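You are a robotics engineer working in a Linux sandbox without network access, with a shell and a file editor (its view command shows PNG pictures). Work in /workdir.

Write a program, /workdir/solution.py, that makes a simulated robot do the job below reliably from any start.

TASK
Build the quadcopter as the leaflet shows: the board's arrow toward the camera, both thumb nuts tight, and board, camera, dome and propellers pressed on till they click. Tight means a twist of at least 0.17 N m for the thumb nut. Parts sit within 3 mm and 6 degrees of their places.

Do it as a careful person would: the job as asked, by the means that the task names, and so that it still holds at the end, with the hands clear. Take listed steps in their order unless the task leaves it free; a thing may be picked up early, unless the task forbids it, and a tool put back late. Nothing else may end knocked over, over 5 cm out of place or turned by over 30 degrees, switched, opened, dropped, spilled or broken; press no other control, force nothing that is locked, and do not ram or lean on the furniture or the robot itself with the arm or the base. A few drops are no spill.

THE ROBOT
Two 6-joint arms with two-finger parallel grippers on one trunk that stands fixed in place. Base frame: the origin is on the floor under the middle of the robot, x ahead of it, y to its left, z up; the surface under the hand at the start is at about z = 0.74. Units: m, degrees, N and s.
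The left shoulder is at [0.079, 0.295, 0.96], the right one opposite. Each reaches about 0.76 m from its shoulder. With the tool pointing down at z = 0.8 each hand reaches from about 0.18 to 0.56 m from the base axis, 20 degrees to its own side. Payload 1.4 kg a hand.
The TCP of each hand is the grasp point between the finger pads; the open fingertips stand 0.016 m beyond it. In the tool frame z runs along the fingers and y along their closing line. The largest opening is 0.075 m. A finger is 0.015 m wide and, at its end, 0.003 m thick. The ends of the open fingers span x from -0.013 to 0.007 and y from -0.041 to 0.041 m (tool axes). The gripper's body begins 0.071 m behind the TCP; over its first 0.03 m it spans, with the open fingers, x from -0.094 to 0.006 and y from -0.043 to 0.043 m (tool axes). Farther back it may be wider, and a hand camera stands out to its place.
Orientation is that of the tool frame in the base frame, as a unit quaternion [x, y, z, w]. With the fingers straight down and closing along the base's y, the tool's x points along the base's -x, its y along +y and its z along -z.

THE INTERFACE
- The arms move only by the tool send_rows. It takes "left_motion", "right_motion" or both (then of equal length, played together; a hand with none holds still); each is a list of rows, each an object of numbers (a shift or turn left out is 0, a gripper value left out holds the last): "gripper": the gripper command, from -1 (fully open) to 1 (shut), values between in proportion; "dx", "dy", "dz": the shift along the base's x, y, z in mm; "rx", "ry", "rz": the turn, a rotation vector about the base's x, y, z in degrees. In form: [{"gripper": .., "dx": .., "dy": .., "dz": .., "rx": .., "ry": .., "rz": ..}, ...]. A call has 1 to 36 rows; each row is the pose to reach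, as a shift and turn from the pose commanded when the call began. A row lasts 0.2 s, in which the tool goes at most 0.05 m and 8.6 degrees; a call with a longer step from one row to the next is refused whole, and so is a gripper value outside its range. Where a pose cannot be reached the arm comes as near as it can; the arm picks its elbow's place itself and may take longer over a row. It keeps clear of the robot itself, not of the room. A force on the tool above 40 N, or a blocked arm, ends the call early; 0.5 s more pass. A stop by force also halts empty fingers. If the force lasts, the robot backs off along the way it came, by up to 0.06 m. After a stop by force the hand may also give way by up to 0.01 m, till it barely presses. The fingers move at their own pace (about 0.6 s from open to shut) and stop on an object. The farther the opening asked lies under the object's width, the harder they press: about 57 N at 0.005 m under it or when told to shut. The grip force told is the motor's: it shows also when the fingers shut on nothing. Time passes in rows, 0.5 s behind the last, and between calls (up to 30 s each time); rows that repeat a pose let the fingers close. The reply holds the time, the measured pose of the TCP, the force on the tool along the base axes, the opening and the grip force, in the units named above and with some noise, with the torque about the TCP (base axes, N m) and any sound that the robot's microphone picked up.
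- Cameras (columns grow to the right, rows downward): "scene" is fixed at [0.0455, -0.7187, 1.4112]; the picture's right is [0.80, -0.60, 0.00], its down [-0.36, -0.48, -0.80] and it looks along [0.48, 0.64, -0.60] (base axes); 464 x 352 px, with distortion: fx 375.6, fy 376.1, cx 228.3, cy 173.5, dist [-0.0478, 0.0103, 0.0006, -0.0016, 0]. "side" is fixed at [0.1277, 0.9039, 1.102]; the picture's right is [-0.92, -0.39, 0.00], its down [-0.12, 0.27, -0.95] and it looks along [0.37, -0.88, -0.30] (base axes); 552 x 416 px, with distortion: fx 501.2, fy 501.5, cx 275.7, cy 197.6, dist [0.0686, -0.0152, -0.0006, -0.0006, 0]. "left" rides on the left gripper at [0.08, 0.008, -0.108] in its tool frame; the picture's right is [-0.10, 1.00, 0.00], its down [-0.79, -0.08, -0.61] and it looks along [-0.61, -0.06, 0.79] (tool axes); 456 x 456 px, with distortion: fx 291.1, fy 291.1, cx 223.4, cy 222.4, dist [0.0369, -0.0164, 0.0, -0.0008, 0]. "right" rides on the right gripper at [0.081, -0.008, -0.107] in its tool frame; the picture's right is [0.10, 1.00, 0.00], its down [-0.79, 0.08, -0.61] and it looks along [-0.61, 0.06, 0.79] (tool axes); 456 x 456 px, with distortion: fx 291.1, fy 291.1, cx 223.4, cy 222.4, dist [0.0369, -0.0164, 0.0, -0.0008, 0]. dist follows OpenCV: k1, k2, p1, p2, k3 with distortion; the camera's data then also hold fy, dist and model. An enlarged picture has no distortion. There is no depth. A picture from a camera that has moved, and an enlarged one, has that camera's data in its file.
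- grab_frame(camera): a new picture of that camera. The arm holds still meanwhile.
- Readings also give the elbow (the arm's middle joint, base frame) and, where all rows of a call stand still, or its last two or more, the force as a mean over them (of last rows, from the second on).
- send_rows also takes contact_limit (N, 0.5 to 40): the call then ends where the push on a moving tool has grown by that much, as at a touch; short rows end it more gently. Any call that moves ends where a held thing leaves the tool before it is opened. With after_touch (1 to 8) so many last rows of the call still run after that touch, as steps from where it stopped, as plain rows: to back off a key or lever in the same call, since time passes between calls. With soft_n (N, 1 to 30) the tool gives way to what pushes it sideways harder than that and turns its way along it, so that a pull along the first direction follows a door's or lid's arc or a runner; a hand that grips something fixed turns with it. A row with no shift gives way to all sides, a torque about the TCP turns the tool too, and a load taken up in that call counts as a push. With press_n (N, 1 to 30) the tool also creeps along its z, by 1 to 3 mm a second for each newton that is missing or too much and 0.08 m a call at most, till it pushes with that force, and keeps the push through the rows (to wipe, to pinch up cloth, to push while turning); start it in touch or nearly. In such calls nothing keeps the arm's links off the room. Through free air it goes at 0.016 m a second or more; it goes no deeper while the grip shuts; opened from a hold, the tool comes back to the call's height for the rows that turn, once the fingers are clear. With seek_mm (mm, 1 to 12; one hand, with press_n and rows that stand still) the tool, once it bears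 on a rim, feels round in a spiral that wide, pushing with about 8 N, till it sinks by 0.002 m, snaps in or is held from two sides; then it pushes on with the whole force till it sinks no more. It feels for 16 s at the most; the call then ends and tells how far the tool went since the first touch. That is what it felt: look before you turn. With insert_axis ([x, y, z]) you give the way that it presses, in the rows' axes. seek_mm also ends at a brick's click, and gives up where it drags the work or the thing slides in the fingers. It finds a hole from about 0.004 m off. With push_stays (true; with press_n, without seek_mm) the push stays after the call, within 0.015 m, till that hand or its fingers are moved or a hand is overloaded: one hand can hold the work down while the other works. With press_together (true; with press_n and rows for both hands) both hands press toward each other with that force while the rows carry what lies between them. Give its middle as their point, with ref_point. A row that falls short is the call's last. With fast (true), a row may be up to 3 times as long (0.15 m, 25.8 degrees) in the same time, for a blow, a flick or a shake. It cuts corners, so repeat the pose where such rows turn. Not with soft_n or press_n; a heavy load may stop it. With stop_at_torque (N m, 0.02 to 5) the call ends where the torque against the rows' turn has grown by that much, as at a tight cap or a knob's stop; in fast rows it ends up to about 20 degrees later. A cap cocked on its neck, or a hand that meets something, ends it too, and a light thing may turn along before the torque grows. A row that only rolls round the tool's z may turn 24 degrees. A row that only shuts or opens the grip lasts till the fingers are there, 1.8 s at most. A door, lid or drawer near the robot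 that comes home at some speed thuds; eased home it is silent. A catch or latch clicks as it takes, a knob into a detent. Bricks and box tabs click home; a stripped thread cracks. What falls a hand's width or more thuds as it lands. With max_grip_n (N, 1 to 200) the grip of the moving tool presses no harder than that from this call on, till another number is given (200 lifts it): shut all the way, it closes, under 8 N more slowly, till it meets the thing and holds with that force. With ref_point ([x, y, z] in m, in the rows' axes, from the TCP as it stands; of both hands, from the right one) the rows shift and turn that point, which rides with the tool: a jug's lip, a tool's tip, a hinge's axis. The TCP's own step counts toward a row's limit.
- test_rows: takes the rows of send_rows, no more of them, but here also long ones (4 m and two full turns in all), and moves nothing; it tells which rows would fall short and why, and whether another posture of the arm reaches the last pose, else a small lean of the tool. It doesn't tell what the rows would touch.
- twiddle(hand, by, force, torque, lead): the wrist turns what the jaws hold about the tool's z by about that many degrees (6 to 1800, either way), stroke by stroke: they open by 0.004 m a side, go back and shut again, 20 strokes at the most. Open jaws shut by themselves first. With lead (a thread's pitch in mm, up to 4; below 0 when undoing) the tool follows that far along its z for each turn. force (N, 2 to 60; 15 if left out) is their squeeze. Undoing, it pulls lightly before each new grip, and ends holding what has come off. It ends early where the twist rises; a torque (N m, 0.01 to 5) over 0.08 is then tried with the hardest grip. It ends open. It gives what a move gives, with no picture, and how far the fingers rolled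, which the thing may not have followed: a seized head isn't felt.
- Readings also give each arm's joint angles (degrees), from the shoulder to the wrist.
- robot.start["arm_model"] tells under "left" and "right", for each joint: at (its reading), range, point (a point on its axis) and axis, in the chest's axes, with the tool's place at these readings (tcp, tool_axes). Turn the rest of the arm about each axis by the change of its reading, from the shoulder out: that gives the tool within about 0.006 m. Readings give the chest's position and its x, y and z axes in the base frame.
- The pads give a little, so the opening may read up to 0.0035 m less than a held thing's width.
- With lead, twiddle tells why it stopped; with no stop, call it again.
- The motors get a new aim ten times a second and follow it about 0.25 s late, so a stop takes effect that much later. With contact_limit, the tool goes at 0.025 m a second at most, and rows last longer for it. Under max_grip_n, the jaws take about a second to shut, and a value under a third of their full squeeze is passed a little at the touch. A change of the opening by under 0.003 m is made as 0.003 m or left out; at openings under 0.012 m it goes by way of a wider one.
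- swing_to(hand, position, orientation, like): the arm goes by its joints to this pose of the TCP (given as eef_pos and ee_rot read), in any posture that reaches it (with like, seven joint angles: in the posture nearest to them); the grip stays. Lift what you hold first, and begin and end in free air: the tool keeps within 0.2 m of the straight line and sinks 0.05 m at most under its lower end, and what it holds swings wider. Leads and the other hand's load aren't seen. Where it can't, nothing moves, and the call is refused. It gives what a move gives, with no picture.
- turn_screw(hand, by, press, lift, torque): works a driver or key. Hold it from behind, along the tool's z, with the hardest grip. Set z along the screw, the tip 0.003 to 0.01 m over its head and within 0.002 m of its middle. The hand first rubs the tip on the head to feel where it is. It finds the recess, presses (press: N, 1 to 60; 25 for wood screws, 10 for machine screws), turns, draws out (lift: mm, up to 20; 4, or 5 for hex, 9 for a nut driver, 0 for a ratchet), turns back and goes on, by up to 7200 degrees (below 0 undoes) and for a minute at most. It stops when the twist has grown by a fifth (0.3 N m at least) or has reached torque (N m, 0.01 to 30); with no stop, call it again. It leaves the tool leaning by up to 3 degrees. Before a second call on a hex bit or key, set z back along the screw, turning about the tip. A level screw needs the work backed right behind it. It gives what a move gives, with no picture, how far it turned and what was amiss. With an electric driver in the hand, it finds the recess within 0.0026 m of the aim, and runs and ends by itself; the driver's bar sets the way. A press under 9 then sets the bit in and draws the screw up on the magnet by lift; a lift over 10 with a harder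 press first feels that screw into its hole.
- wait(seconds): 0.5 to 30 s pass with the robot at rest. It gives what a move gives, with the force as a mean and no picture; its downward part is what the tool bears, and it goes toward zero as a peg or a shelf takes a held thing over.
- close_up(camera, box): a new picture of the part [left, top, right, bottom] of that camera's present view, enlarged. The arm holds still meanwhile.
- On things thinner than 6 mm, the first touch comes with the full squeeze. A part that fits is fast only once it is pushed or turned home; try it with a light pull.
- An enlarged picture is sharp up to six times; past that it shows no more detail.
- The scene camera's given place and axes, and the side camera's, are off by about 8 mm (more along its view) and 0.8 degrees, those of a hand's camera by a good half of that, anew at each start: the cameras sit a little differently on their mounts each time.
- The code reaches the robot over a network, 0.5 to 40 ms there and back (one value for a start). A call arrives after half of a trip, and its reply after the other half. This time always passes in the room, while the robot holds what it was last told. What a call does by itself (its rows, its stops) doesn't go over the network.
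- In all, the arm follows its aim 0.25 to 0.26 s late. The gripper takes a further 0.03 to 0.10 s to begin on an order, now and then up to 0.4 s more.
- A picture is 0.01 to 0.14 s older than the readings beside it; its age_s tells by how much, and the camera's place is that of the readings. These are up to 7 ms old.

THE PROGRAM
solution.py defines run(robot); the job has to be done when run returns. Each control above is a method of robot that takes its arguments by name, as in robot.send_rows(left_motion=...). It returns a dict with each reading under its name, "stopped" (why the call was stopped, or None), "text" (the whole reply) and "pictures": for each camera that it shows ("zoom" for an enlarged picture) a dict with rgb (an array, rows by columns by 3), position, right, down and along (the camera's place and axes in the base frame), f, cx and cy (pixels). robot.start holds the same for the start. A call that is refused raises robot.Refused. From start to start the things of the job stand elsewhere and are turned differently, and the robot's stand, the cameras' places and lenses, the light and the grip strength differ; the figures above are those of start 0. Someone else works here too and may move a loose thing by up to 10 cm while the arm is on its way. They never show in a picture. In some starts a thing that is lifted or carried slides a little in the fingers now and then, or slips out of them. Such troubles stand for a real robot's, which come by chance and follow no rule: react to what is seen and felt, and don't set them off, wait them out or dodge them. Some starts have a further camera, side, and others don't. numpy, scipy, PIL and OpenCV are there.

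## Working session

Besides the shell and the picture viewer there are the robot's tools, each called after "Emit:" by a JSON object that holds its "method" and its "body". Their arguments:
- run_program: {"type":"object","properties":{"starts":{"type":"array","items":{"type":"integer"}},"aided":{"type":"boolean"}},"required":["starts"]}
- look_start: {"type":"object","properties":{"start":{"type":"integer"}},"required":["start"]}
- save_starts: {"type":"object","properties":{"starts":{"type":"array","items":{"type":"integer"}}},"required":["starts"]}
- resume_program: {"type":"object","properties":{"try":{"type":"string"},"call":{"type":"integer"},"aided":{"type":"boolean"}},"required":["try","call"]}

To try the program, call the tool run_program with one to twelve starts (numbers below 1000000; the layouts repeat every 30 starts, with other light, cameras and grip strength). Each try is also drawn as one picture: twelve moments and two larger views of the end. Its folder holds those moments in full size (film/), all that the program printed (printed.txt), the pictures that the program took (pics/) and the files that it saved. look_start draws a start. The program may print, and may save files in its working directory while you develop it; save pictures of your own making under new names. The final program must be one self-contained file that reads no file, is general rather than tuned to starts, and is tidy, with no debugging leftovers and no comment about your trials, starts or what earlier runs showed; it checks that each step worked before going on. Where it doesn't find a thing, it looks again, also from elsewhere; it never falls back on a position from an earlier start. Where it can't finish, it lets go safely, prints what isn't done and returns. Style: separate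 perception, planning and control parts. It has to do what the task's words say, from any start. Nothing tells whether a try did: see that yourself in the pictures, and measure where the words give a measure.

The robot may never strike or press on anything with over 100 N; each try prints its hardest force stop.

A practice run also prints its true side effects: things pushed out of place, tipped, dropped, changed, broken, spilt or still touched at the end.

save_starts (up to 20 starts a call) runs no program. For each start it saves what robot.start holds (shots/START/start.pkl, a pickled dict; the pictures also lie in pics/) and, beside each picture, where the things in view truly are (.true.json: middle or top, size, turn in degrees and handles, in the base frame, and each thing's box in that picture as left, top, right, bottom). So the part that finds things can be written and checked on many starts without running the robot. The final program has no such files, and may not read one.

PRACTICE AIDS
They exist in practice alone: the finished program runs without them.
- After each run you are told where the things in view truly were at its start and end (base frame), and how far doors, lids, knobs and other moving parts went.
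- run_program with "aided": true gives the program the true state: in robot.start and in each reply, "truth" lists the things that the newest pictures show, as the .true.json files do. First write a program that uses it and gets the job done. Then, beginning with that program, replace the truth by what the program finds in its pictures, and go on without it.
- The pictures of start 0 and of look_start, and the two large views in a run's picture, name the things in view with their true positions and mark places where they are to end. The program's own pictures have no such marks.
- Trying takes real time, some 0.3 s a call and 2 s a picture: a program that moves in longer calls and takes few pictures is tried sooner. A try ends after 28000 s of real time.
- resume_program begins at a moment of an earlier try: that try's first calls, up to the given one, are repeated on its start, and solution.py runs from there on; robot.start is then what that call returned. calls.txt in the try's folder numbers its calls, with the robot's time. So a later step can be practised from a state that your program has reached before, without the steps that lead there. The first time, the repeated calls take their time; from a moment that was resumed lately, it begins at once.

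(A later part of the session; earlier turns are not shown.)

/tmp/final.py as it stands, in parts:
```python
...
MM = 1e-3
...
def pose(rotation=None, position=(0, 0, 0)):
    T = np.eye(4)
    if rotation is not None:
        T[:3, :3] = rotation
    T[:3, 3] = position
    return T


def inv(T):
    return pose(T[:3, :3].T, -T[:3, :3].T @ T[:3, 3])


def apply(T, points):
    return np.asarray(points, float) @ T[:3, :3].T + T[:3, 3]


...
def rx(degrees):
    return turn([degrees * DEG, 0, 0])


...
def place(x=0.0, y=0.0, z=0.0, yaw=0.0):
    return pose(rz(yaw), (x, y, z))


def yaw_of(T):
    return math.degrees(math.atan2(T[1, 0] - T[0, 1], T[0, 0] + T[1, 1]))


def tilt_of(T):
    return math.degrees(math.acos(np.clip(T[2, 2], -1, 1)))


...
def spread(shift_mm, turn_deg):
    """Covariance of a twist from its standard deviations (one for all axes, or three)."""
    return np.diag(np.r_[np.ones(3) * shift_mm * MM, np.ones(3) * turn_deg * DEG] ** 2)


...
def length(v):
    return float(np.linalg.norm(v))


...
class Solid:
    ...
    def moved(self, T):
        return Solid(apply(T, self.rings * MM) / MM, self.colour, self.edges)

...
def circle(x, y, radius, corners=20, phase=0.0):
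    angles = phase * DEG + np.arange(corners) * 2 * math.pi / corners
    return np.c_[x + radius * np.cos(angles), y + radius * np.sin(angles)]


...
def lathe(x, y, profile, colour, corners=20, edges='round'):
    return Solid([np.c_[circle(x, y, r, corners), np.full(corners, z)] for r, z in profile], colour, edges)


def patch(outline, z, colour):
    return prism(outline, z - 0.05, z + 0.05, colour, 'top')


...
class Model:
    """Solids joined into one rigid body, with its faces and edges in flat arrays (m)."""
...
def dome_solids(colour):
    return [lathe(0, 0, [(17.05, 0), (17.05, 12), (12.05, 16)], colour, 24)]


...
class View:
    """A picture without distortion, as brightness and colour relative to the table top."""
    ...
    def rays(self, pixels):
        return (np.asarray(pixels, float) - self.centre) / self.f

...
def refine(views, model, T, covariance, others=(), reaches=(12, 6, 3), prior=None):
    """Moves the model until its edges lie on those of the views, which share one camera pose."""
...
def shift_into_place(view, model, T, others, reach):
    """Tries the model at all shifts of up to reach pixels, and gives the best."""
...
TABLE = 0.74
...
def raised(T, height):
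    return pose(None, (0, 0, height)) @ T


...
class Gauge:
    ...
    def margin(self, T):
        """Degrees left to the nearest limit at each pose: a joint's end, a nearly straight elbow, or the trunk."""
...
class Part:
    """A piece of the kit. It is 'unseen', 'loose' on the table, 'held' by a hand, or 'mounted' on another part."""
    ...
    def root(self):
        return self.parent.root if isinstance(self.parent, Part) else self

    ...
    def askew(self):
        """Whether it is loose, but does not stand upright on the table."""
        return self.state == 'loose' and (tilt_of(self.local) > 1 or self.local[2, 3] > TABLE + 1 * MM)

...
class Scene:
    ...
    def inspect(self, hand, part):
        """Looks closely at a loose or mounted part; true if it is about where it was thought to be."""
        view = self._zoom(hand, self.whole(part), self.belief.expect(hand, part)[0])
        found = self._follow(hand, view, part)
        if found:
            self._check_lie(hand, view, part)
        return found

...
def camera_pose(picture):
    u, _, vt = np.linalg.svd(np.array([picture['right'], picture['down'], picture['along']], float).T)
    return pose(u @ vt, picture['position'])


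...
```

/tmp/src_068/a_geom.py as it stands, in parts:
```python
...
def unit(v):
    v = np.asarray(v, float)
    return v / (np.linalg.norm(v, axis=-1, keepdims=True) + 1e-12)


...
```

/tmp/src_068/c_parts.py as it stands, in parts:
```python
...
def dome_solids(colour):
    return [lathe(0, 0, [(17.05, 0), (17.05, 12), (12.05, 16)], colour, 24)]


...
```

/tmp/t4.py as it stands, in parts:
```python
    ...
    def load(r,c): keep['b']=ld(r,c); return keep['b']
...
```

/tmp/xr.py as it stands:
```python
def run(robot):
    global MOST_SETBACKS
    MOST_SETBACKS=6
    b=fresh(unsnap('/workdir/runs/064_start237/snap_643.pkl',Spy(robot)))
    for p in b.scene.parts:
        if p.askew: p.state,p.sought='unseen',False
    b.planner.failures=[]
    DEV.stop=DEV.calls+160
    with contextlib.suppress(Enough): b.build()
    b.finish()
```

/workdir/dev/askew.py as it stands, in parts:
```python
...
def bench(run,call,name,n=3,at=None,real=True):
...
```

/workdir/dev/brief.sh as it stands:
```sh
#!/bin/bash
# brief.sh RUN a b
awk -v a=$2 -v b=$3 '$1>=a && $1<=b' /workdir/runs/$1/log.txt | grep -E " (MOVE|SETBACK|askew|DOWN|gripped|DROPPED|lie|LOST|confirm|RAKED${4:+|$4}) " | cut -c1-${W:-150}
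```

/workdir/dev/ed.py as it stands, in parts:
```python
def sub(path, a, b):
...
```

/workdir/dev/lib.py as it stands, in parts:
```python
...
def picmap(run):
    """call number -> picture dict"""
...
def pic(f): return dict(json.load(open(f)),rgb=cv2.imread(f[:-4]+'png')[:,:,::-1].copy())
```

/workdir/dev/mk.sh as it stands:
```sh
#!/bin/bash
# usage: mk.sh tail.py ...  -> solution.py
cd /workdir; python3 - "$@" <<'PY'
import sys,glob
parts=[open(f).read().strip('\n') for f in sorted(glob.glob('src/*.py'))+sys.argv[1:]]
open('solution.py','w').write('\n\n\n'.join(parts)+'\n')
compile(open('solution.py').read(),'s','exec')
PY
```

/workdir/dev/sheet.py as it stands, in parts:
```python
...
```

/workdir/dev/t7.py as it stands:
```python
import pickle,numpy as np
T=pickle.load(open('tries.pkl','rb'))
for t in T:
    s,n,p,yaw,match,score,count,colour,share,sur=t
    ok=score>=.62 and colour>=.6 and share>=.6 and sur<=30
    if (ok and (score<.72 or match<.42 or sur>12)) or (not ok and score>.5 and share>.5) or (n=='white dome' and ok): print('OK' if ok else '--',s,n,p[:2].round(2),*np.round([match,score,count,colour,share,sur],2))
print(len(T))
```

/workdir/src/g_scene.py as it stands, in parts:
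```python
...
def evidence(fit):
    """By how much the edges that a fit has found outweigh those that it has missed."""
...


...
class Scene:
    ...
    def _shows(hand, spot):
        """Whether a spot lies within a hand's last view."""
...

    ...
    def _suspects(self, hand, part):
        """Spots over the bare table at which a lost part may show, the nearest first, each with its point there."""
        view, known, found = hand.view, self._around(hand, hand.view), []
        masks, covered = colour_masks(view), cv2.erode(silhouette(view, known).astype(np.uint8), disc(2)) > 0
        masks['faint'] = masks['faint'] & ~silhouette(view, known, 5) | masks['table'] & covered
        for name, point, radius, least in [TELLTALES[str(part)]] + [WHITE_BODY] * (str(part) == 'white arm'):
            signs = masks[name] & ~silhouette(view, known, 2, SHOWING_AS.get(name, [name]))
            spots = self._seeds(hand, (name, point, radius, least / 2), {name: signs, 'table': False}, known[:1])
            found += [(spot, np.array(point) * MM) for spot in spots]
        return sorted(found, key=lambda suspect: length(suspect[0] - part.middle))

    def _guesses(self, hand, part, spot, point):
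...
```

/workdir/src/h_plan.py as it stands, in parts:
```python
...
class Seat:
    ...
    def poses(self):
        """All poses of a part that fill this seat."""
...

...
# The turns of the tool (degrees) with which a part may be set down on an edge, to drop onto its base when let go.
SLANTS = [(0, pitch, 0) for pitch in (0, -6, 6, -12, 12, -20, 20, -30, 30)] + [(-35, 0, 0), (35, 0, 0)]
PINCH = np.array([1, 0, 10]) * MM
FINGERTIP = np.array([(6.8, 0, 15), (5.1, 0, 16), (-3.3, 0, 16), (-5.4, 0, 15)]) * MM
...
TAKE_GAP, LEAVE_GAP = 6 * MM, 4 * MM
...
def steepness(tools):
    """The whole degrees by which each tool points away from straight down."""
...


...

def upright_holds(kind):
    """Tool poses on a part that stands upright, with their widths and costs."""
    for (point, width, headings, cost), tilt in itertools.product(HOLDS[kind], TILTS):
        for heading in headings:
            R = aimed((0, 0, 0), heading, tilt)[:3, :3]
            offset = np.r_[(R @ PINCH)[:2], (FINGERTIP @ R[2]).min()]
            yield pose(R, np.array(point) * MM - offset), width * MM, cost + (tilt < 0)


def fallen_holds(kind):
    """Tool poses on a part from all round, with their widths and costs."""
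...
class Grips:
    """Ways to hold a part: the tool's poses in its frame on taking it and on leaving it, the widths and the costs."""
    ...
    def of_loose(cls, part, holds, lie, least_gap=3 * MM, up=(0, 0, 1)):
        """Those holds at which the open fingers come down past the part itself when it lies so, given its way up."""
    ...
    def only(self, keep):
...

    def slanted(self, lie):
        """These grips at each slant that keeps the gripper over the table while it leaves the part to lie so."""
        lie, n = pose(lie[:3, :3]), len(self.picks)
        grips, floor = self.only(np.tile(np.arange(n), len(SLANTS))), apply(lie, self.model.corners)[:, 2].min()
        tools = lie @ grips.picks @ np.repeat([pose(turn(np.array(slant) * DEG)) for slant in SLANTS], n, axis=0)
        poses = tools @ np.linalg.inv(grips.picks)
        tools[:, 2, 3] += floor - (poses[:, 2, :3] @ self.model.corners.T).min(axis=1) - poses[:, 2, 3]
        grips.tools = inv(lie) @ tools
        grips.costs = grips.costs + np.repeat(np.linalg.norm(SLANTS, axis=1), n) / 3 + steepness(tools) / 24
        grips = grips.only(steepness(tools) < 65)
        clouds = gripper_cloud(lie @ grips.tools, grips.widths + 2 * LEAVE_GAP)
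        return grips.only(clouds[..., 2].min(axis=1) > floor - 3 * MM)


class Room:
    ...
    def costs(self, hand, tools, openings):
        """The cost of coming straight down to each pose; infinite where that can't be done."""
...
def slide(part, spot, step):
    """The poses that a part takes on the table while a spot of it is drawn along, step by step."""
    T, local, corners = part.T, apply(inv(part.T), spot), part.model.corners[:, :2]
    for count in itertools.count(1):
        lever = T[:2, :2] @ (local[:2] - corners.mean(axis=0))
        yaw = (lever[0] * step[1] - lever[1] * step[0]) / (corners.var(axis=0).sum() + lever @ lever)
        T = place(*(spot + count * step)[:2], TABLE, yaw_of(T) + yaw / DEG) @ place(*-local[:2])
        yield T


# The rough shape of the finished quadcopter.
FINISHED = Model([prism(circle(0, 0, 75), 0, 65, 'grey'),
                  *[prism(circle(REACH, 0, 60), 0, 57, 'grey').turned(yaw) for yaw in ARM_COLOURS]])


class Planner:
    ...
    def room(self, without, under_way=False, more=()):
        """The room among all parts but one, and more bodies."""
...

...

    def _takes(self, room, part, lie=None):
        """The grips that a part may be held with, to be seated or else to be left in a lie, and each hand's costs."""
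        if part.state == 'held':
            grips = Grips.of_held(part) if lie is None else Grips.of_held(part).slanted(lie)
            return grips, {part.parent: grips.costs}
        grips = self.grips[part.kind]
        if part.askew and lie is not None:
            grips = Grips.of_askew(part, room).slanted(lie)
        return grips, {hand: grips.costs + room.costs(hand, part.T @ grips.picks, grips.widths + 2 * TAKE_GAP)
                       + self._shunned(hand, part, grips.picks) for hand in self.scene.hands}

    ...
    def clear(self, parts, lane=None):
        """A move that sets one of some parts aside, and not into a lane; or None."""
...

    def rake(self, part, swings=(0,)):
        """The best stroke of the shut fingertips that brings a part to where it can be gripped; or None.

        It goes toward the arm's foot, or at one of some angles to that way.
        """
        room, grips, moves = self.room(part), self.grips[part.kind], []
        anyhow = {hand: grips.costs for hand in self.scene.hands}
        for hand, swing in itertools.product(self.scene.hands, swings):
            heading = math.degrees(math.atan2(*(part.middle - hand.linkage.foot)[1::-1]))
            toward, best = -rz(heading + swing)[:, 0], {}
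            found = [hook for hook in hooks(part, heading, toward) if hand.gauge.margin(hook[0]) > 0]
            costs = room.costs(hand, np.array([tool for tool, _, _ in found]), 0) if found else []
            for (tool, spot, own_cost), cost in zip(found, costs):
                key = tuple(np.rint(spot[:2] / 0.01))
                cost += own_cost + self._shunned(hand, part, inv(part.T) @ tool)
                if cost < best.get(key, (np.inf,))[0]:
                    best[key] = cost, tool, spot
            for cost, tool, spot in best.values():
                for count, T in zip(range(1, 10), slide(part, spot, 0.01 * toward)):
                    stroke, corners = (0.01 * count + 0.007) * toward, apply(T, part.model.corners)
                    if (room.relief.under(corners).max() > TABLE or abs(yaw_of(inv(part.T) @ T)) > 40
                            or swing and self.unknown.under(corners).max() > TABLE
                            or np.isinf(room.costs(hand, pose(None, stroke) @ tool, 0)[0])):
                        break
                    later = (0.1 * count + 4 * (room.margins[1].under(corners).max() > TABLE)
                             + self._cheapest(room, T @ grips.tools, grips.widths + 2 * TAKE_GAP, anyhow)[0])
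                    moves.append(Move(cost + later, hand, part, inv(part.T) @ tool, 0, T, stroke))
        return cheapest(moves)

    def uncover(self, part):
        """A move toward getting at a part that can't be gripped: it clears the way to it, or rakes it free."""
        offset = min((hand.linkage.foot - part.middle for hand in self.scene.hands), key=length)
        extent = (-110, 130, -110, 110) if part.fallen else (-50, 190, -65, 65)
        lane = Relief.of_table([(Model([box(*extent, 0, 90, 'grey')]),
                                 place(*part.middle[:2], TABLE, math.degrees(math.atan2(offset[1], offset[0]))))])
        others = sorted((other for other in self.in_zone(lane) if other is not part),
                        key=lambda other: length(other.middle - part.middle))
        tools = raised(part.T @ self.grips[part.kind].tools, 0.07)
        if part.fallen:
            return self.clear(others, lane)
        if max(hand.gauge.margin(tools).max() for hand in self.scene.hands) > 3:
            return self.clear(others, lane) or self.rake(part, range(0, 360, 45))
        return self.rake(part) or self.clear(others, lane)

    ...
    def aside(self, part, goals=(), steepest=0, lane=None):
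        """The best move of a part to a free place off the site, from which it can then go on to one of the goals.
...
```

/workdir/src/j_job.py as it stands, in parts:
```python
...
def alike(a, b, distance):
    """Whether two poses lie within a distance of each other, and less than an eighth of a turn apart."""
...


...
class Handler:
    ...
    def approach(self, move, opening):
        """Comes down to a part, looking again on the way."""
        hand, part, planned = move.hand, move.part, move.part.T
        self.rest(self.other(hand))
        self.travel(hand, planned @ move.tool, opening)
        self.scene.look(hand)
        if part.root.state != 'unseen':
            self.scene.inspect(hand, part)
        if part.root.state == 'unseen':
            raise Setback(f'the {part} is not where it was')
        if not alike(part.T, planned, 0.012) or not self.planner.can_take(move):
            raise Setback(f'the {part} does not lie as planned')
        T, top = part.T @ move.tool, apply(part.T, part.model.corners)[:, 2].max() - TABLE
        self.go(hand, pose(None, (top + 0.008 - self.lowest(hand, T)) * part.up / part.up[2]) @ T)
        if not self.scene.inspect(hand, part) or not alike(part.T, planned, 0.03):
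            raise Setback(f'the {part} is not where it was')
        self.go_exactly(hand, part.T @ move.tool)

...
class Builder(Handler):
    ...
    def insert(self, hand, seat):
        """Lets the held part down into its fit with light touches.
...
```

```bash
cd /workdir; cp -r src /tmp/src_069; cat dev/ed.py; cat /tmp/t7.py; cat dev/res.sh dev/lose.sh; W=130 dev/brief.sh 069_start241 0 99999 | grep -E "battery|SETBACK" | grep -v " lie " | head -24
```

```text
def sub(path, a, b):
    path=path if path[0]=='/' else '/workdir/src/'+path; s=open(path).read()
    assert s.count(a)==1, (path,s.count(a),a)
    open(path,'w').write(s.replace(a,b))
def cut(path, a, b, new):
    """replace from the start of a up to (not including) b"""
    path=path if path[0]=='/' else '/workdir/src/'+path; s=open(path).read()
    assert s.count(a)==1, (path,s.count(a),a)
    i=s.index(a); j=s.index(b,i+1) if b else len(s)
    open(path,'w').write(s[:i]+new+s[j:])
exec(open('/workdir/dev/lib.py').read())
DEV.f=open('/dev/null','w')
def plan(b,p):
    pl=b.planner; pl.failures=[]; t=time.time(); room=pl.room(p)
    g=Grips.of_loose(p,fallen_holds(p.kind),p.T,5*MM,p.up); s=Grips.of_askew(p,room)
    m=pl.aside(p)
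    print(p,(p.T[:3,3]*1000).round(),round(tilt_of(p.T)),'grips',len(g.picks),len(s.picks),'reach',[int((h.gauge.margin(p.T@s.picks)>0).sum()) if len(s.picks) else 0 for h in b.hands],[int(np.isfinite(room.costs(h,p.T@s.picks,s.widths+2*TAKE_GAP)).sum()) for h in b.hands],f'{time.time()-t:.1f}s',
      m and (m.hand.name,round(m.cost,1),'steep',steepness((p.T@m.tool)[None]),'w',m.width,'goal tilt',round(tilt_of(m.goal))))
    for lie in p.lies[:-1]:
        held,takes=pl._takes(room,p,lie); print('   lie',round(tilt_of(lie)),len(held.picks),[int(np.isfinite(c).sum()) for c in takes.values()])
if __name__=='__main__':
  for run,c in [('069_start241',1376),('069_start242',1300),('069_start242',1372),('069_start243',1461),('069_start252',343),('069_start252',368)]:
    b=load(run,c); print(run,c)
    for p in b.scene.parts:
        if p.askew: plan(b,p)
#!/bin/bash
# res.sh TRY CALL [max setbacks] [calls more] -> solution.py that resumes from a snapshot
cat > /tmp/xr.py <<PY
def run(robot):
    global MOST_SETBACKS
    MOST_SETBACKS=${3:-3}
    b=fresh(unsnap('/workdir/runs/$1/snap_$2.pkl',Spy(robot)))
    DEV.stop=DEV.calls+${4:-100000}
    with contextlib.suppress(Enough): b.build()
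    b.finish()
PY
/workdir/dev/mk.sh dev/hooks.py dev/xl.py /tmp/xr.py
#!/bin/bash
# lose.sh TRY CALL [max setbacks] [calls more] -> resumes from a snapshot with the dropped parts to be searched anew
cat > /tmp/xr.py <<PY
def run(robot):
    global MOST_SETBACKS
    MOST_SETBACKS=${3:-6}
    b=fresh(unsnap('/workdir/runs/$1/snap_$2.pkl',Spy(robot)))
    for p in b.scene.parts:
        if p.askew: p.state,p.sought='unseen',False
    b.planner.failures=[]
    DEV.stop=DEV.calls+${4:-100000}
    with contextlib.suppress(Enough): b.build()
    b.finish()
PY
/workdir/dev/mk.sh dev/hooks.py dev/xl.py /tmp/xr.py
11 7s confirm teal battery 0.80 244.00 (0.68 0.90) 2.70
233 251s SETBACK the black plate is not where it was
310 326s SETBACK the left hand was stopped on its way
429 433s SETBACK the left hand was stopped
1222 1262s SETBACK the left hand was stopped
1359 1394s MOVE teal battery right 7.04 tilt 32.00 [59.82 -9.45] [ 51. -22.] 90.00 aside
1370 1410s gripped teal battery 36.70 36.70
1371 1411s SETBACK the right hand was stopped
1375 1413s confirm teal battery 0.47 345.00 (0.67 1.00) 11.73
1376 1413s askew teal battery 0.77 342.00 [61.09 -6.47 75.88] 90.16 0.29
1382 1420s SETBACK the white dome is not where it was
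1388 1425s SETBACK the white dome is not where it was
1394 1429s SETBACK the white dome is not where it was
1400 1434s SETBACK the white dome is not where it was
1406 1438s SETBACK the white dome is not where it was
1412 1442s SETBACK the white dome is not where it was
1418 1446s SETBACK the white dome is not where it was
1424 1450s SETBACK the white dome is not where it was
1430 1454s SETBACK the white dome is not where it was
1436 1458s SETBACK the white dome is not where it was
1442 1462s SETBACK the white dome is not where it was
1448 1466s SETBACK the white dome is not where it was
1454 1470s SETBACK the white dome is not where it was
```

```bash
cd /workdir; python3 - <<'E'
import sys; sys.path.insert(0,'dev')
from ed import *
# the dome's socket
sub('c_parts.py',"""    return [lathe(0, 0, [(17.05, 0), (17.05, 12), (12.05, 16)], colour, 24)]""",
"""    socket = patch(circle(0, 0, 3.3, 12), 0, 'hole').moved(pose(rx(180)))
    return [lathe(0, 0, [(17.05, 0), (17.05, 12), (12.05, 16)], colour, 24), socket]""")
# slants
sub('h_plan.py','''        """These grips at each slant that keeps the gripper over the table while it leaves the part to lie so."""
''','''        """These grips at each slant that keeps the gripper over the table while it leaves the part to lie so.

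        The nearer to upright the part is let go the better: a thin one that is set on its side drops on, not back.
        """
''')
sub('h_plan.py','''        grips.costs = grips.costs + np.repeat(np.linalg.norm(SLANTS, axis=1), n) / 3 + steepness(tools) / 24
        grips = grips.only(steepness(tools) < 65)
''','''        slants, tilts = np.repeat(np.linalg.norm(SLANTS, axis=1), n), 180 - steepness(poses)
        grips.costs = grips.costs + slants / 12 + tilts / 4 + steepness(tools) / 24
        grips = grips.only((steepness(tools) < 65) & (tilts < 98))
''')
# raking what has fallen over
sub('h_plan.py','''    T, local, corners = part.T, apply(inv(part.T), spot), part.model.corners[:, :2]
''','''    T, lie = place(*part.T[:2, 3], TABLE), pose(part.T[:3, :3], (0, 0, part.T[2, 3] - TABLE))
    local, corners = apply(inv(T), spot), apply(lie, part.model.corners)[:, :2]
''')
sub('h_plan.py','''        yield T


# The rough''','''        yield T @ lie


# The rough''')
sub('h_plan.py','''        room, grips, moves = self.room(part), self.grips[part.kind], []
''','''        room, grips, moves = self.room(part), self._grips(part), []
''')
sub('h_plan.py',"abs(yaw_of(inv(part.T) @ T)) > 40","abs(yaw_of(T @ inv(part.T))) > 40")
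sub('h_plan.py','''        tools = raised(part.T @ self.grips[part.kind].tools, 0.07)
        if part.fallen:
            return self.clear(others, lane)
        if max(hand.gauge.margin(tools).max() for hand in self.scene.hands) > 3:
''','''        tools = raised(part.T @ self._grips(part).tools, 0.07)
        if max(hand.gauge.margin(tools).max() for hand in self.scene.hands) > 3:
''')
sub('h_plan.py','''    def _takes(self, room, part, lie=None):
''','''    def _grips(self, part):
        """The grips on a loose part, were it to lie as it does on a free table."""
        return Grips.of_loose(part, fallen_holds(part.kind), part.T, 5 * MM) if part.fallen else self.grips[part.kind]

    def _takes(self, room, part, lie=None):
''')
# approach
sub('j_job.py','''        if part.root.state != 'unseen':
            self.scene.inspect(hand, part)
        if part.root.state == 'unseen':
''','''        seen = part.root.state != 'unseen' and self.scene.inspect(hand, part)
        if part.root.state == 'unseen':
''')
sub('j_job.py','''        if not self.scene.inspect(hand, part) or not alike(part.T, planned, 0.03):
''','''        again = self.scene.inspect(hand, part)
        if not (seen if again is None else again) or not alike(part.T, planned, 0.03):
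''')
E
cat > /tmp/t8.py <<'E'
exec(open('/tmp/t7.py').read().split("if __name__")[0])
def desc(m):
    if m is None: return None
    if m.stroke is not None: return ('RAKE',m.hand.name,round(m.cost,1),m.stroke*100,steepness((m.part.T@m.tool)[None]))
    T=m.goal@m.tool
    return (m.hand.name,round(m.cost,1),'pick steep',steepness((m.part.T@m.tool)[None]),'leave steep',steepness(T[None]),'goal',m.goal[:2,3]*100,round(tilt_of(m.goal)))
for run,c in [('069_start241',1376),('069_start242',1300),('069_start242',1372),('069_start242',1566),('069_start243',141),('069_start243',1461),('069_start252',343),('069_start252',368)]:
    b=load(run,c); print(run,c); b.planner.failures=[]
    for p in b.scene.parts:
        if p.askew:
            t=time.time(); m=b.planner.aside(p); print('  ',p,p.T[:3,3]*100,round(tilt_of(p.T)),desc(m),f'{time.time()-t:.1f}s')
            if m is not None:
                g=Grips(p.model,[m.tool],[m.width],[0.]).slanted(m.goal); cs=g.costs+b.planner.room(p).costs(m.hand,m.goal@g.tools,g.widths+2*LEAVE_GAP)
                print('     release tilt',round(tilt_of(m.goal@g.tools[np.argmin(cs)]@inv(m.tool))))
            else:
                t=time.time(); print('     uncover',desc(b.planner.uncover(p)),f'{time.time()-t:.1f}s')
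E
python3 /tmp/t8.py; cat dev/xl.py | head -60
```

```text
069_start241 1376
   teal battery [61.09 -6.47 75.88] 90 None 0.4s
     uncover ('right', np.float64(8.4), 'pick steep', array([48.]), 'leave steep', array([48.]), 'goal', array([ 37., -18.]), 0) 0.4s
069_start242 1300
   orange prop [38.12 33.17 75.4 ] 179 None 0.5s
     uncover ('RAKE', 'left', np.float64(0.4), array([-1.31,  1.08, -0.  ]), array([0.])) 29.6s
069_start242 1372
   orange prop [35.9  33.85 75.49] 145 None 0.5s
def fresh(b):
    for p in b.scene.parts: p.model=Model(SOLIDS[p.kind](p.colour)); p.lies=lies_of(p.model,p.period)
    b.planner.grips={p.kind:Grips.of_loose(p,upright_holds(p.kind),np.eye(4)) for p in {p.kind:p for p in b.scene.parts}.values()}
    if not hasattr(b,'steps'): b.steps=leaflet(b.scene.hub)
    for st in b.steps:
        for s in st: s.entry,s.rest=np.array(FITS[s.kind])*MM
    for h in b.hands:
        for k,v in dict(clicked=False,pressing=False,balks=0,width=None,zoom=None,swaying=False).items():
            if not hasattr(h,k): setattr(h,k,v)
    for p in b.scene.parts:
        if not hasattr(p,'sought'): p.sought=False
        if not hasattr(p,'dropped'): p.dropped=False
        p.lookalikes=lookalikes_of(p.model)
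    if not isinstance(getattr(b.scene,'hints',None),dict): b.scene.hints={str(p):[] for p in b.scene.parts}
    if not hasattr(b.planner,'failures'): b.planner.failures=[]
    if not hasattr(b.scene,'bare'): b.scene.bare=b.planner.unknown.heights<TABLE
    if not hasattr(b,'running'): b.running={h:[0.08] for h in b.hands}
    if not hasattr(b,'checks'): b.checks=collections.Counter()
    b.arms=b.steps[2]
    return b
def side(robot,p,w=.16,cam='side'):
    pic=robot.start['pictures'].get(cam) or robot.grab_frame(camera=cam)['pictures'][cam]
    robot.start['pictures'][cam]=pic
    q=apply(inv(camera_pose(pic)),p); u=q[:2]/q[2]*pic['f']+(pic['cx'],pic['cy']); r=w/2*pic['f']/q[2]
    z=robot.close_up(camera=cam,box=[int(u[0]-r),int(u[1]-r*.7),int(u[0]+r),int(u[1]+r*.7)])['pictures']['zoom']
    cv2.imwrite(f's{DEV.calls:04d}.jpg',z['rgb'][:,:,::-1])
def remap(b,d):
    """dev: rebuild the table map of an old snapshot from its survey pictures"""
    import glob,json
    fs=sorted(glob.glob(d+'/pics/*.json'))[:120]; js=[json.load(open(f)) for f in fs]; out=[]
    for hand,angles,vote in b.scene.glimpses[:40]:
        c=[(np.abs(hand.linkage.solve(camera_pose(p)@inv(hand.told_mount))-angles).max(),f,p) for f,p in zip(fs,js) if f.endswith(hand.name+'.json')]
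        e,f,p=min(c,key=lambda x:x[0])
        if e<.3: out.append((hand,angles,colour_masks(View(dict(p,rgb=cv2.imread(f[:-4]+'png')[:,:,::-1]),hand.white))['plain']))
    b.scene.glimpses=out; b.scene.map_table(); site=b.planner.site; b.planner=Planner(b.scene); b.planner.site=siteTraceback (most recent call last):
  File "/tmp/t8.py", line 16, in <module>
    t=time.time(); print('     uncover',desc(b.planner.uncover(p)),f'{time.time()-t:.1f}s')
                                             ~~~~~~~~~~~~~~~~~^^^
  File "/workdir/src/h_plan.py", line 490, in uncover
    if max(hand.gauge.margin(tools).max() for hand in self.scene.hands) > 3:
       ~~~^^^^^^^^^^^^^^^^^^^^^^^^^^^^^^^^^^^^^^^^^^^^^^^^^^^^^^^^^^^^^
  File "/workdir/src/h_plan.py", line 490, in <genexpr>
    if max(hand.gauge.margin(tools).max() for hand in self.scene.hands) > 3:
           ~~~~~~~~~~~~~~~~~~~~~~~~~~~~^^
    return umr_maximum(a, axis, None, out, keepdims, initial, where)
ValueError: zero-size array to reduction operation maximum which has no identity
```

```bash
cd /workdir; python3 - <<'E'
import sys; sys.path.insert(0,'dev')
from ed import *
sub('h_plan.py',"""SLANTS = [(0, pitch, 0) for pitch in (0, -6, 6, -12, 12, -20, 20, -30, 30)] + [(-35, 0, 0), (35, 0, 0)]
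""","""SLANTS = [(0, pitch, 0) for pitch in (0, -6, 6, -12, 12, -20, 20, -30, 30, -45, 45, -60, 60, -70, 70)]
SLANTS += [(-35, 0, 0), (35, 0, 0)]
""")
sub('h_plan.py','''        grips = grips.only((steepness(tools) < 65) & (tilts < 98))
''','''        settles = (slants < 36) | drops_back(self.model, lie, poses)
        grips = grips.only((steepness(tools) < 65) & (tilts < 98) & settles)
''')
sub('h_plan.py','''def upright_holds(kind):
''','''def drops_back(model, lie, poses):
    """Whether a model that is let go on its lowest corner, in each of some poses, topples toward a lie."""
    ups, middle = poses[:, 2, :3], (model.corners.min(axis=0) + model.corners.max(axis=0)) / 2
    levers = middle - model.corners[np.argmin(ups @ model.corners.T, axis=1)]
    return np.sum(unit(levers) * unit(ups * (ups @ lie[2, :3])[:, None] - lie[2, :3]), axis=1) > 0.08


def upright_holds(kind):
''')
sub('h_plan.py','''        return Grips.of_loose(part, fallen_holds(part.kind), part.T, 5 * MM) if part.fallen else self.grips[part.kind]
''','''        if part.fallen:
            return Grips.of_loose(part, fallen_holds(part.kind), part.T, 5 * MM, part.up)
        return self.grips[part.kind]
''')
sub('h_plan.py','''        if max(hand.gauge.margin(tools).max() for hand in self.scene.hands) > 3:
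''','''        if not len(tools):
            return self.clear(others, lane)
        if max(hand.gauge.margin(tools).max() for hand in self.scene.hands) > 3:
''')
E
grep -n "def unit" -A4 src/a_geom.py; python3 /tmp/t8.py
```

```text
102:def unit(v):
103-    v = np.asarray(v, float)
104-    return v / (np.linalg.norm(v, axis=-1, keepdims=True) + 1e-12)
105-
106-
069_start241 1376
   teal battery [61.09 -6.47 75.88] 90 None 0.4s
     uncover ('right', np.float64(8.4), 'pick steep', array([48.]), 'leave steep', array([48.]), 'goal', array([ 37., -18.]), 0) 0.4s
069_start242 1300
   orange prop [38.12 33.17 75.4 ] 179 None 0.5s
     uncover ('RAKE', 'left', np.float64(0.4), array([-1.31,  1.08, -0.  ]), array([0.])) 30.3s
069_start242 1372
   orange prop [35.9  33.85 75.49] 145 None 0.5s
     uncover None 30.8s
069_start242 1566
   orange prop [42.53 20.12 75.43] 179 None 0.5s
     uncover ('RAKE', 'left', np.float64(0.9), array([-5.5 ,  1.49, -0.  ]), array([0.])) 29.1s
069_start243 141
   white dome [35.89 20.1  75.6 ] 180 ('left', np.float64(38.8), 'pick steep', array([40.]), 'leave steep', array([52.]), 'goal', array([31., 36.]), 90) 1.5s
     release tilt 90
069_start243 1461
   white dome [49.01 31.07 75.81] 90 ('left', np.float64(6.0), 'pick steep', array([40.]), 'leave steep', array([50.]), 'goal', array([49., 30.]), 0) 1.1s
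     release tilt 0
069_start252 343
   green board [39.77  7.19 75.17] 179 ('left', np.float64(42.3), 'pick steep', array([30.]), 'leave steep', array([60.]), 'goal', array([33., 24.]), 90) 1.3s
     release tilt 96
069_start252 368
   green board [38.08 13.66 75.15] 178 ('right', np.float64(42.2), 'pick steep', array([29.]), 'leave steep', array([60.]), 'goal', array([39., 12.]), 90) 1.1s
     release tilt 96
```

```bash
cd /workdir; sed -i 's/-60, 60, -70, 70)\]/-60, 60, -70, 70, -78, 78)]/' src/h_plan.py; sed -i 's/^for run,c in \[.*/for run,c in [("069_start242",1300),("069_start242",1237),("069_start242",1262),("069_start242",1323)]:/' /tmp/t8.py; python3 /tmp/t8.py; cat dev/askew.py; python3 dev/sheet.py 069_start252 385 420 1 all 300;  awk '$1>=385 && $1<=410' runs/069_start252/log.txt | grep board | cut -c1-200 | head -30
```

```text
069_start242 1300
   orange prop [38.12 33.17 75.4 ] 179 ('left', np.float64(34.8), 'pick steep', array([50.]), 'leave steep', array([130.]), 'goal', array([37., 32.]), 0) 1.0s
     release tilt 78
069_start242 1237
   orange prop [43.41 44.96 75.6 ] 180 ('left', np.float64(36.4), 'pick steep', array([50.]), 'leave steep', array([130.]), 'goal', array([31., 36.]), 0) 1.0s
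     release tilt 78
069_start242 1262
   orange prop [53.1  32.58 75.6 ] 180 ('left', np.float64(33.3), 'pick steep', array([50.]), 'leave steep', array([130.]), 'goal', array([49., 34.]), 0) 1.1s
     release tilt 78
069_start242 1323
   orange prop [42.9  34.53 75.6 ] 180 ('left', np.float64(33.4), 'pick steep', array([50.]), 'leave steep', array([130.]), 'goal', array([37., 32.]), 0) 1.1s
     release tilt 78
"""offline bench for find_askew on stored pictures"""
exec(open('/workdir/dev/lib.py').read())
class Fake:
    Refused=KeyError
    def __init__(s,pm): s.pm=pm
    def wait(s,**k): raise KeyError
    def grab_frame(s,camera): return {'pictures':{camera:s.p}}
    def close_up(s,camera,box):
        l,t,r,b=box; k=456/(r-l)
        v=View(s.p,(1,1,1)); im=cv2.resize(v.rgb[t:b,l:r],(456,456),interpolation=cv2.INTER_CUBIC)
        z=dict(s.p,rgb=im,f=v.f*k,cx=(v.centre[0]-l+.5)*k-.5,cy=(v.centre[1]-t+.5)*k-.5,dist=0)
        for c in (s.c+1,s.c+2):
            if c in s.pm and 'zoom' in s.pm[c] and s.real:
                q=pic(s.pm[c]); w=View(q,(1,1,1))
                if np.allclose(q['position'],s.p['position'],atol=1e-3) and w.holds(w.pixels(np.r_[v.rays(np.array([(l+r)/2,(t+b)/2])),1.]),150): z=q; print('   (real zoom)'); break
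        return {'pictures':{'zoom':z}}
def bench(run,call,name,n=3,at=None,real=True):
    b=load(run,call); sc=b.scene; pm=picmap(run); f=Fake(pm); f.real=real; ims=[]
    p=min((q for q in sc.parts if str(q)==name),key=lambda q:0 if at is None else length(q.T[:2,3]-at))
    for c in [c for c in pm if c>call and 'zoom' not in pm[c]][:n]:
        f.p,f.c=pic(pm[c]),c; h=[h for h in b.hands if h.name in os.path.basename(pm[c])][0]
        for g in b.hands: g.robot=f; g.held=None; g.opening=WIDE; g.read=g.linkage.frames(g.gauge.joints(station(g,0)))[0]
        h.read=camera_pose(f.p)@inv(h.told_mount); h.swaying=False
        if p.state=='held': p.local=place(*(at if at is not None else h.T[:2,3]),TABLE); p.parent=None
        elif at is not None: p.local=place(*at,TABLE)
        p.state='unseen'; p.dropped=True; DEV.calls=c
        v=sc._view(h); t=time.time(); sc.find_askew(h,p); print('>>',run,c,p.state,p.T[:3,3]*100,round(tilt_of(p.T)),f'{time.time()-t:.1f}s')
        items=[(p.model,inv(h.T@h.mount)@p.T)] if p.state=='loose' else []
        im=overlay(v,items+[],2)
        if items:
            q=(911-2*v.pixels(apply(inv(h.T@h.mount),p.middle))).astype(int).clip(128,912-128); im=im[q[1]-128:q[1]+128,q[0]-128:q[0]+128]
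        im=cv2.resize(im,(256,256),interpolation=cv2.INTER_AREA); cv2.putText(im,f'{run[-3:]} {c}',(3,14),0,.5,(0,0,255)); ims.append(im)
    return ims
CASES=[('064_start230',129,'red camera',3,(.31,-.04)),('064_start237',639,'black plate',3,(.39,-.04)),('064_start238',1467,'teal battery',3,(.35,0)),
('064_start243',380,'green board',3,(.36,.02)),('064_start261',1722,'white dome',3,(.49,.30)),('064_start235',1518,'white dome',9,(.445,.018)),('064_start232',565,'red camera',3,(.37,.02)),('064_start229',162,'red camera',3,(.31,-.06))]
if __name__=='__main__':
    ims=[]
    for k in (map(int,sys.argv[1:]) if sys.argv[1:] else range(len(CASES))): ims+=bench(*CASES[k][:4],np.array(CASES[k][4]))
    while len(ims)%6: ims.append(0*ims[0])
    cv2.imwrite('/workdir/v/askew.png',np.vstack([np.hstack(ims[k:k+6]) for k in range(0,len(ims),6)]))
356 356
386 386s held green board 0.84 87.80 [-0.02 -1.26  0.18 -0.15  0.22 -0.28] free 0.84 [-0.03 -1.31  0.42 -0.52  0.39 -0.24]
```

View /workdir/v/sheet.png

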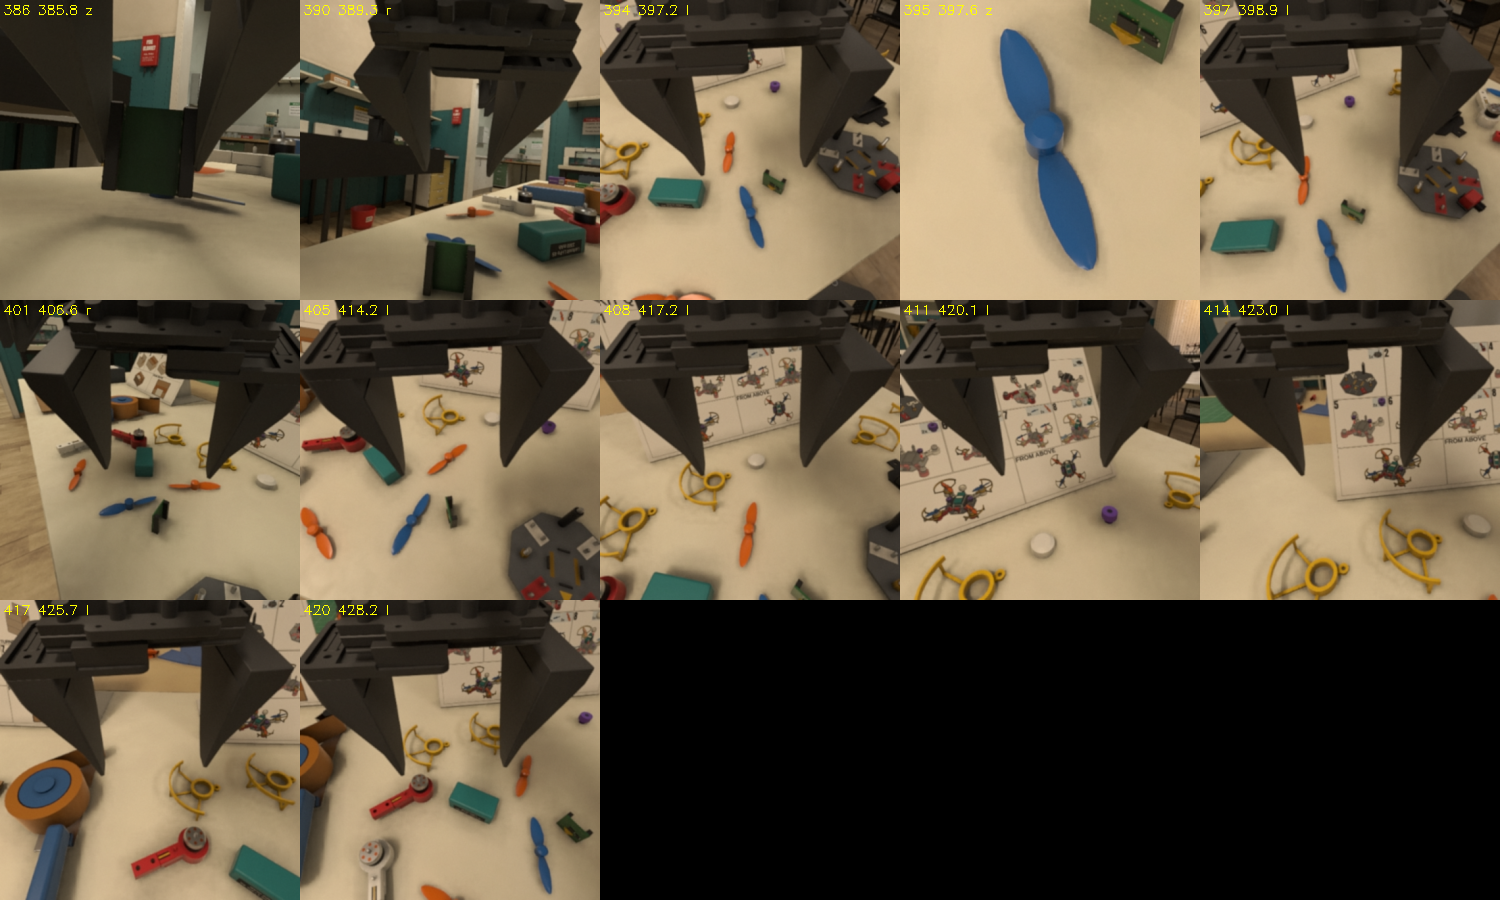

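```bash
cd /workdir; python3 - <<'E'
import sys; sys.path.insert(0,'dev')
from ed import *
sub('g_scene.py','''        return sorted(found, key=lambda suspect: length(suspect[0] - part.middle))
''','''        if tilt_of(part.T) > 20 and self._shows(hand, part.middle):
            found.append((part.middle, apply(inv(part.T), part.middle)))
        return sorted(found, key=lambda suspect: length(suspect[0] - part.middle))
''')
sub('g_scene.py','''        """Spots over the bare table at which a lost part may show, the nearest first, each with its point there."""
''','''        """Spots at which a lost part may show or last lay on its side, the nearest first, each with its point there."""
''')
E
cat > /tmp/t9.py <<'E'
exec(open('/workdir/dev/lib.py').read())
run='069_start243'; pm=picmap(run); m=Model(dome_solids('white')); p=Part('dome','white')
for c in (116,120,122,141,146,148,163,165,184,1398,1401,1407,1410,1412,1422,1424,1428,1431,1433,1482):
    b=load(run,max(c,116)+1); q=[x for x in b.scene.parts if x.kind=='dome'][0]
    if c not in pm: print(c,'none'); continue
    P=pic(pm[c]); cam=camera_pose(P); h=min(b.hands,key=lambda h:0); 
    prev=[k for k in pm if k<=c and 'zoom' not in pm[k]][-1]; h=[h for h in b.hands if h.name in os.path.basename(pm[prev])][0]
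    v=View(P,h.white); ray=cam[:3,:3]@np.r_[v.rays(v.size/2),1]; at=cam[:3,3]+ray*(TABLE+.008-cam[2,3])/ray[2]
    out=[]
    for lie in (p.lies[0],p.lies[-1]):
        T=inv(cam)@place(*at[:2],TABLE)@lie
        T=shift_into_place(v,m,T,[],60).T
        f=refine([v],m,T,spread(8,3),[],(16,12,8,5,3)); out.append(f)
    print(c,[(round(f.score,2),round(f.count),round(evidence(f)/out[0].count,2)) for f in out])
E
python3 /tmp/t9.py
cat > /tmp/t10.py <<'E'
exec(open('/workdir/dev/askew.py').read().split("CASES=")[0].replace("        p.state='unseen'; p.dropped","        p.local=place(*at,TABLE,-150)@p.lies[1]; p.state='unseen'; p.dropped"))
ims=bench('069_start252',391,'green board',4,np.array([.39,.12]))
E
python3 /tmp/t10.py | cut -c1-220
```

```text
116 [(0.62, 112, 0.12), (0.85, 99, 0.31)]
120 [(0.58, 84, 0.08), (0.95, 72, 0.39)]
122 [(0.22, 78, -0.28), (0.86, 72, 0.33)]
141 [(0.66, 74, 0.16), (0.75, 81, 0.28)]
146 [(0.22, 77, -0.28), (0.9, 73, 0.38)]
148 [(0.26, 71, -0.24), (0.83, 71, 0.33)]
163 [(0.54, 88, 0.04), (0.71, 87, 0.2)]
165 [(0.58, 71, 0.08), (0.63, 79, 0.14)]
184 [(0.16, 74, -0.34), (0.9, 73, 0.4)]
1398 [(0.56, 104, 0.06), (0.51, 93, 0.01)]
1401 [(0.08, 52, -0.42), (0.09, 60, -0.47)]
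1407 [(0.57, 101, 0.07), (0.51, 89, 0.01)]
1410 [(0.04, 41, -0.46), (0.03, 49, -0.56)]
1412 [(0.62, 69, 0.12), (0.16, 87, -0.43)]
1422 [(0.68, 84, 0.18), (0.56, 72, 0.05)]
1424 [(0.7, 84, 0.2), (0.49, 73, -0.01)]
1428 [(0.56, 103, 0.06), (0.5, 92, 0.0)]
1431 [(0.04, 40, -0.46), (0.03, 47, -0.55)]
1433 [(0.3, 101, -0.2), (0.27, 101, -0.23)]
1482 [(0.55, 104, 0.05), (0.51, 92, 0.01)]
394 0s askew? green board [38.69 12.53 75.8 ] 432 [(0.78, 50, [0.7, 1.0]), (0.78, 48, [0.7, 1.0]), (0.63, 35, [0.3, 1.0]), (0.62, 48, [0.5, 1.0])]
394 0s askew green board 0.30 218.20 [39.23 11.65 75.42] 90.02 -3.87
>> 069_start252 394 unseen [39.  12.  75.8] 90 0.9s
397 0s askew? green board [38.69 12.53 75.8 ] 432 [(0.71, 49, [0.6, 1.0]), (0.45, 71, [0.2, 1.0]), (0.45, 71, [0.2, 1.0]), (0.44, 67, [0.3, 1.0])]
397 0s askew green board 0.29 207.80 [39.2  11.59 75.06] 89.31 -7.61
>> 069_start252 397 unseen [39.  12.  75.8] 90 0.8s
401 0s askew? green board [38.69 12.53 75.8 ] 432 [(0.82, 48, [0.8, 1.0]), (0.82, 48, [0.8, 1.0]), (0.82, 48, [0.9, 1.0]), (0.82, 48, [0.8, 1.0])]
401 0s askew green board 0.40 213.20 [39.34 12.03 75.26] 89.39 -5.38
>> 069_start252 401 unseen [39.  12.  75.8] 90 0.9s
405 0s askew? green board [38.69 12.53 75.8 ] 432 [(0.64, 38, [0.6, 1.0]), (0.64, 44, [0.7, 1.0]), (0.53, 43, [0.5, 1.0]), (0.43, 65, [0.2, 1.0])]
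405 0s askew green board 0.33 152.40 [39.48 11.94 74.58] 88.95 -12.80
>> 069_start252 405 unseen [39.  12.  75.8] 90 0.7s
```

```bash
cd /workdir; python3 dev/final.py /tmp/final.py; for r in 252 242 241; do ls runs/069_start$r | grep snap_ | sed 's/snap_//;s/.pkl//' | sort -n | tr '\n' ' ' | tail -c 260; echo; done; dev/res.sh 069_start252 343 4 220
```

```text
2740 lines
unused ['run']
undefined []
94 105 124 128 148 151 174 177 197 200 221 241 262 282 320 343 362 368 390 395 
5 224 282 301 321 336 353 374 402 436 464 513 541 574 601 684 779 917 1037 1066 1096 1126 1143 1164 1191 1221 1237 1259 1262 1275 1296 1300 1320 1323 1343 1347 1366 1370 1388 1409 1412 1431 1435 1454 1457 1481 1497 1527 1557 1566 1570 1574 1578 1582 1586 1590 
134 153 191 225 237 256 276 297 315 335 338 356 384 418 433 436 454 474 501 535 563 591 618 709 794 946 1087 1116 1147 1181 1210 1226 1258 1290 1325 1359 1376 
```

Emit:
{"method": "resume_program", "body": {"try": "069_start252", "call": 343}}

```text
start 252: the program ran to its end; ended at 546 s after 229 calls; force stops 0; side effects: none; picture: runs/070_start252/film.png
truly, at the start (base frame, m): quadcopter hub middle [0.5, 0.035, 0.773], turned -90.0 degrees; motor arm middle [0.321, -0.16, 0.765], turned -117.0 degrees; rotor guard middle [0.609, -0.171, 0.754], turned -92.0 degrees; motor arm middle [0.458, 0.304, 0.765], turned -71.0 degrees; rotor guard middle [0.607, 0.203, 0.754], turned 105.0 degrees; motor arm middle [0.353, 0.409, 0.765], turned 9.0 degrees; rotor guard middle [0.579, 0.341, 0.754], turned 105.0 degrees; motor arm middle [0.437, -0.257, 0.765], turned 137.0 degrees; rotor guard middle [0.652, -0.346, 0.754], turned 141.0 degrees; top plate middle [0.465, -0.096, 0.748], turned -1.0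 degrees; flight battery middle [0.288, 0.029, 0.755], turned -153.0 degrees; kit propeller middle [0.356, -0.023, 0.748], turned -90.0 degrees; kit propeller middle [0.458, 0.189, 0.748], turned -138.0 degrees; kit propeller middle [0.321, 0.309, 0.748], turned 60.0 degrees; kit propeller middle [0.437, -0.35, 0.748], turned 8.0 degrees; control board middle [0.37, 0.096, 0.745], turned -137.0 degrees
truly, at the end (base frame, m): quadcopter hub middle [0.371, -0.034, 0.773], turned -90.0 degrees; motor arm middle [0.312, -0.094, 0.766], turned -135.0 degrees; rotor guard middle [0.609, -0.171, 0.754], turned -92.0 degrees; motor arm middle [0.31, 0.026, 0.766], turned 135.0 degrees; rotor guard middle [0.607, 0.203, 0.754], turned 105.0 degrees; motor arm middle [0.431, 0.026, 0.766], turned 45.0 degrees; rotor guard middle [0.579, 0.341, 0.754], turned 105.0 degrees; motor arm middle [0.431, -0.094, 0.766], turned -45.0 degrees; rotor guard middle [0.652, -0.346, 0.754], turned 141.0 degrees; top plate middle [0.519, -0.234, 0.748], turned -30.0 degrees; flight battery middle [0.45, 0.267, 0.755], turned 149.0 degrees; kit propeller middle [0.5, 0.162, 0.748], turned -31.0 degrees; kit propeller middle [0.372, 0.18, 0.748], turned 172.0 degrees; kit propeller middle [0.321, 0.309, 0.748], turned 60.0 degrees; kit propeller middle [0.437, -0.35, 0.748], turned 8.0 degrees; control board middle [0.371, -0.034, 0.756], turned -90.0 degrees
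Not done: the black plate.
Not done: the purple nut.
Not done: the purple nut.
Not done: the yellow guard.
Not done: the yellow guard.
Not done: the yellow guard.
Not done: the yellow guard.
Not done: the blue prop.
Not done: the orange prop.
Not done: the blue prop.
Not done: the orange prop.
Not done: the teal battery.
Not done: the white dome.
```

```bash
cd /workdir; W=140 dev/brief.sh 070_start252 0 99999 | grep -E "board|SETBACK|DOWN" | head -24; dev/res.sh 069_start242 1237 4 150
```

```text
343 0s MOVE green board left 42.32 tilt 150.00 [39.77  7.19] [33. 24.] -150.00 aside
348 343s lie green board 179.78 0.91 0.41 [(0.42, 0.91, 180), (0.41, 0.91, 180), (0.1, 0.61, 180), (0.09, 0.61, 180), (0.07, 0.55, 0), (0.07
350 345s lie green board 179.56 0.92 0.42 [(0.42, 0.92, 180), (0.41, 0.91, 180), (0.06, 0.54, 0), (0.06, 0.54, 0), (0.06, 0.54, 0), (0.05, 0
354 348s gripped green board 35.00 36.00
363 358s DOWN 0.85
372 364s askew green board 0.81 195.40 [33.   24.34 75.81] 89.95 0.06
372 364s MOVE green board left 7.37 tilt 50.00 [33.   24.34] [37. 28.] 150.00 aside
375 369s lie green board 89.74 0.83 0.33 [(0.33, 0.83, 90), (0.26, 0.76, 90), (0.14, 0.63, 90), (0.11, 0.61, 90), (-0.07, 0.42, 90), (-0.11,
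377 370s lie green board 89.86 0.85 0.35 [(0.35, 0.85, 90), (0.25, 0.75, 90), (0.14, 0.63, 90), (0.13, 0.62, 90), (-0.07, 0.42, 90), (-0.11,
380 374s gripped green board 35.40 36.00
388 382s DOWN 0.56
391 384s MOVE green board left 4.19 tilt 0.00 [36.96 28.07] [36.18 -3.75] -90.04 seat
395 391s lie green board 0.00 0.79 0.29 [(0.29, 0.79, 0), (0.19, 0.68, 0), (0.12, 0.61, 0), (0.12, 0.61, 0), (0.01, 0.51, 180), (-0.02, 0.48
397 393s lie green board 0.00 0.74 0.24 [(0.24, 0.74, 0), (0.12, 0.62, 0), (0.12, 0.62, 0), (0.11, 0.61, 0), (-0.02, 0.48, 180), (-0.02, 0.4
399 395s gripped green board 35.00 36.00
450 443s DOWN 0.29
```

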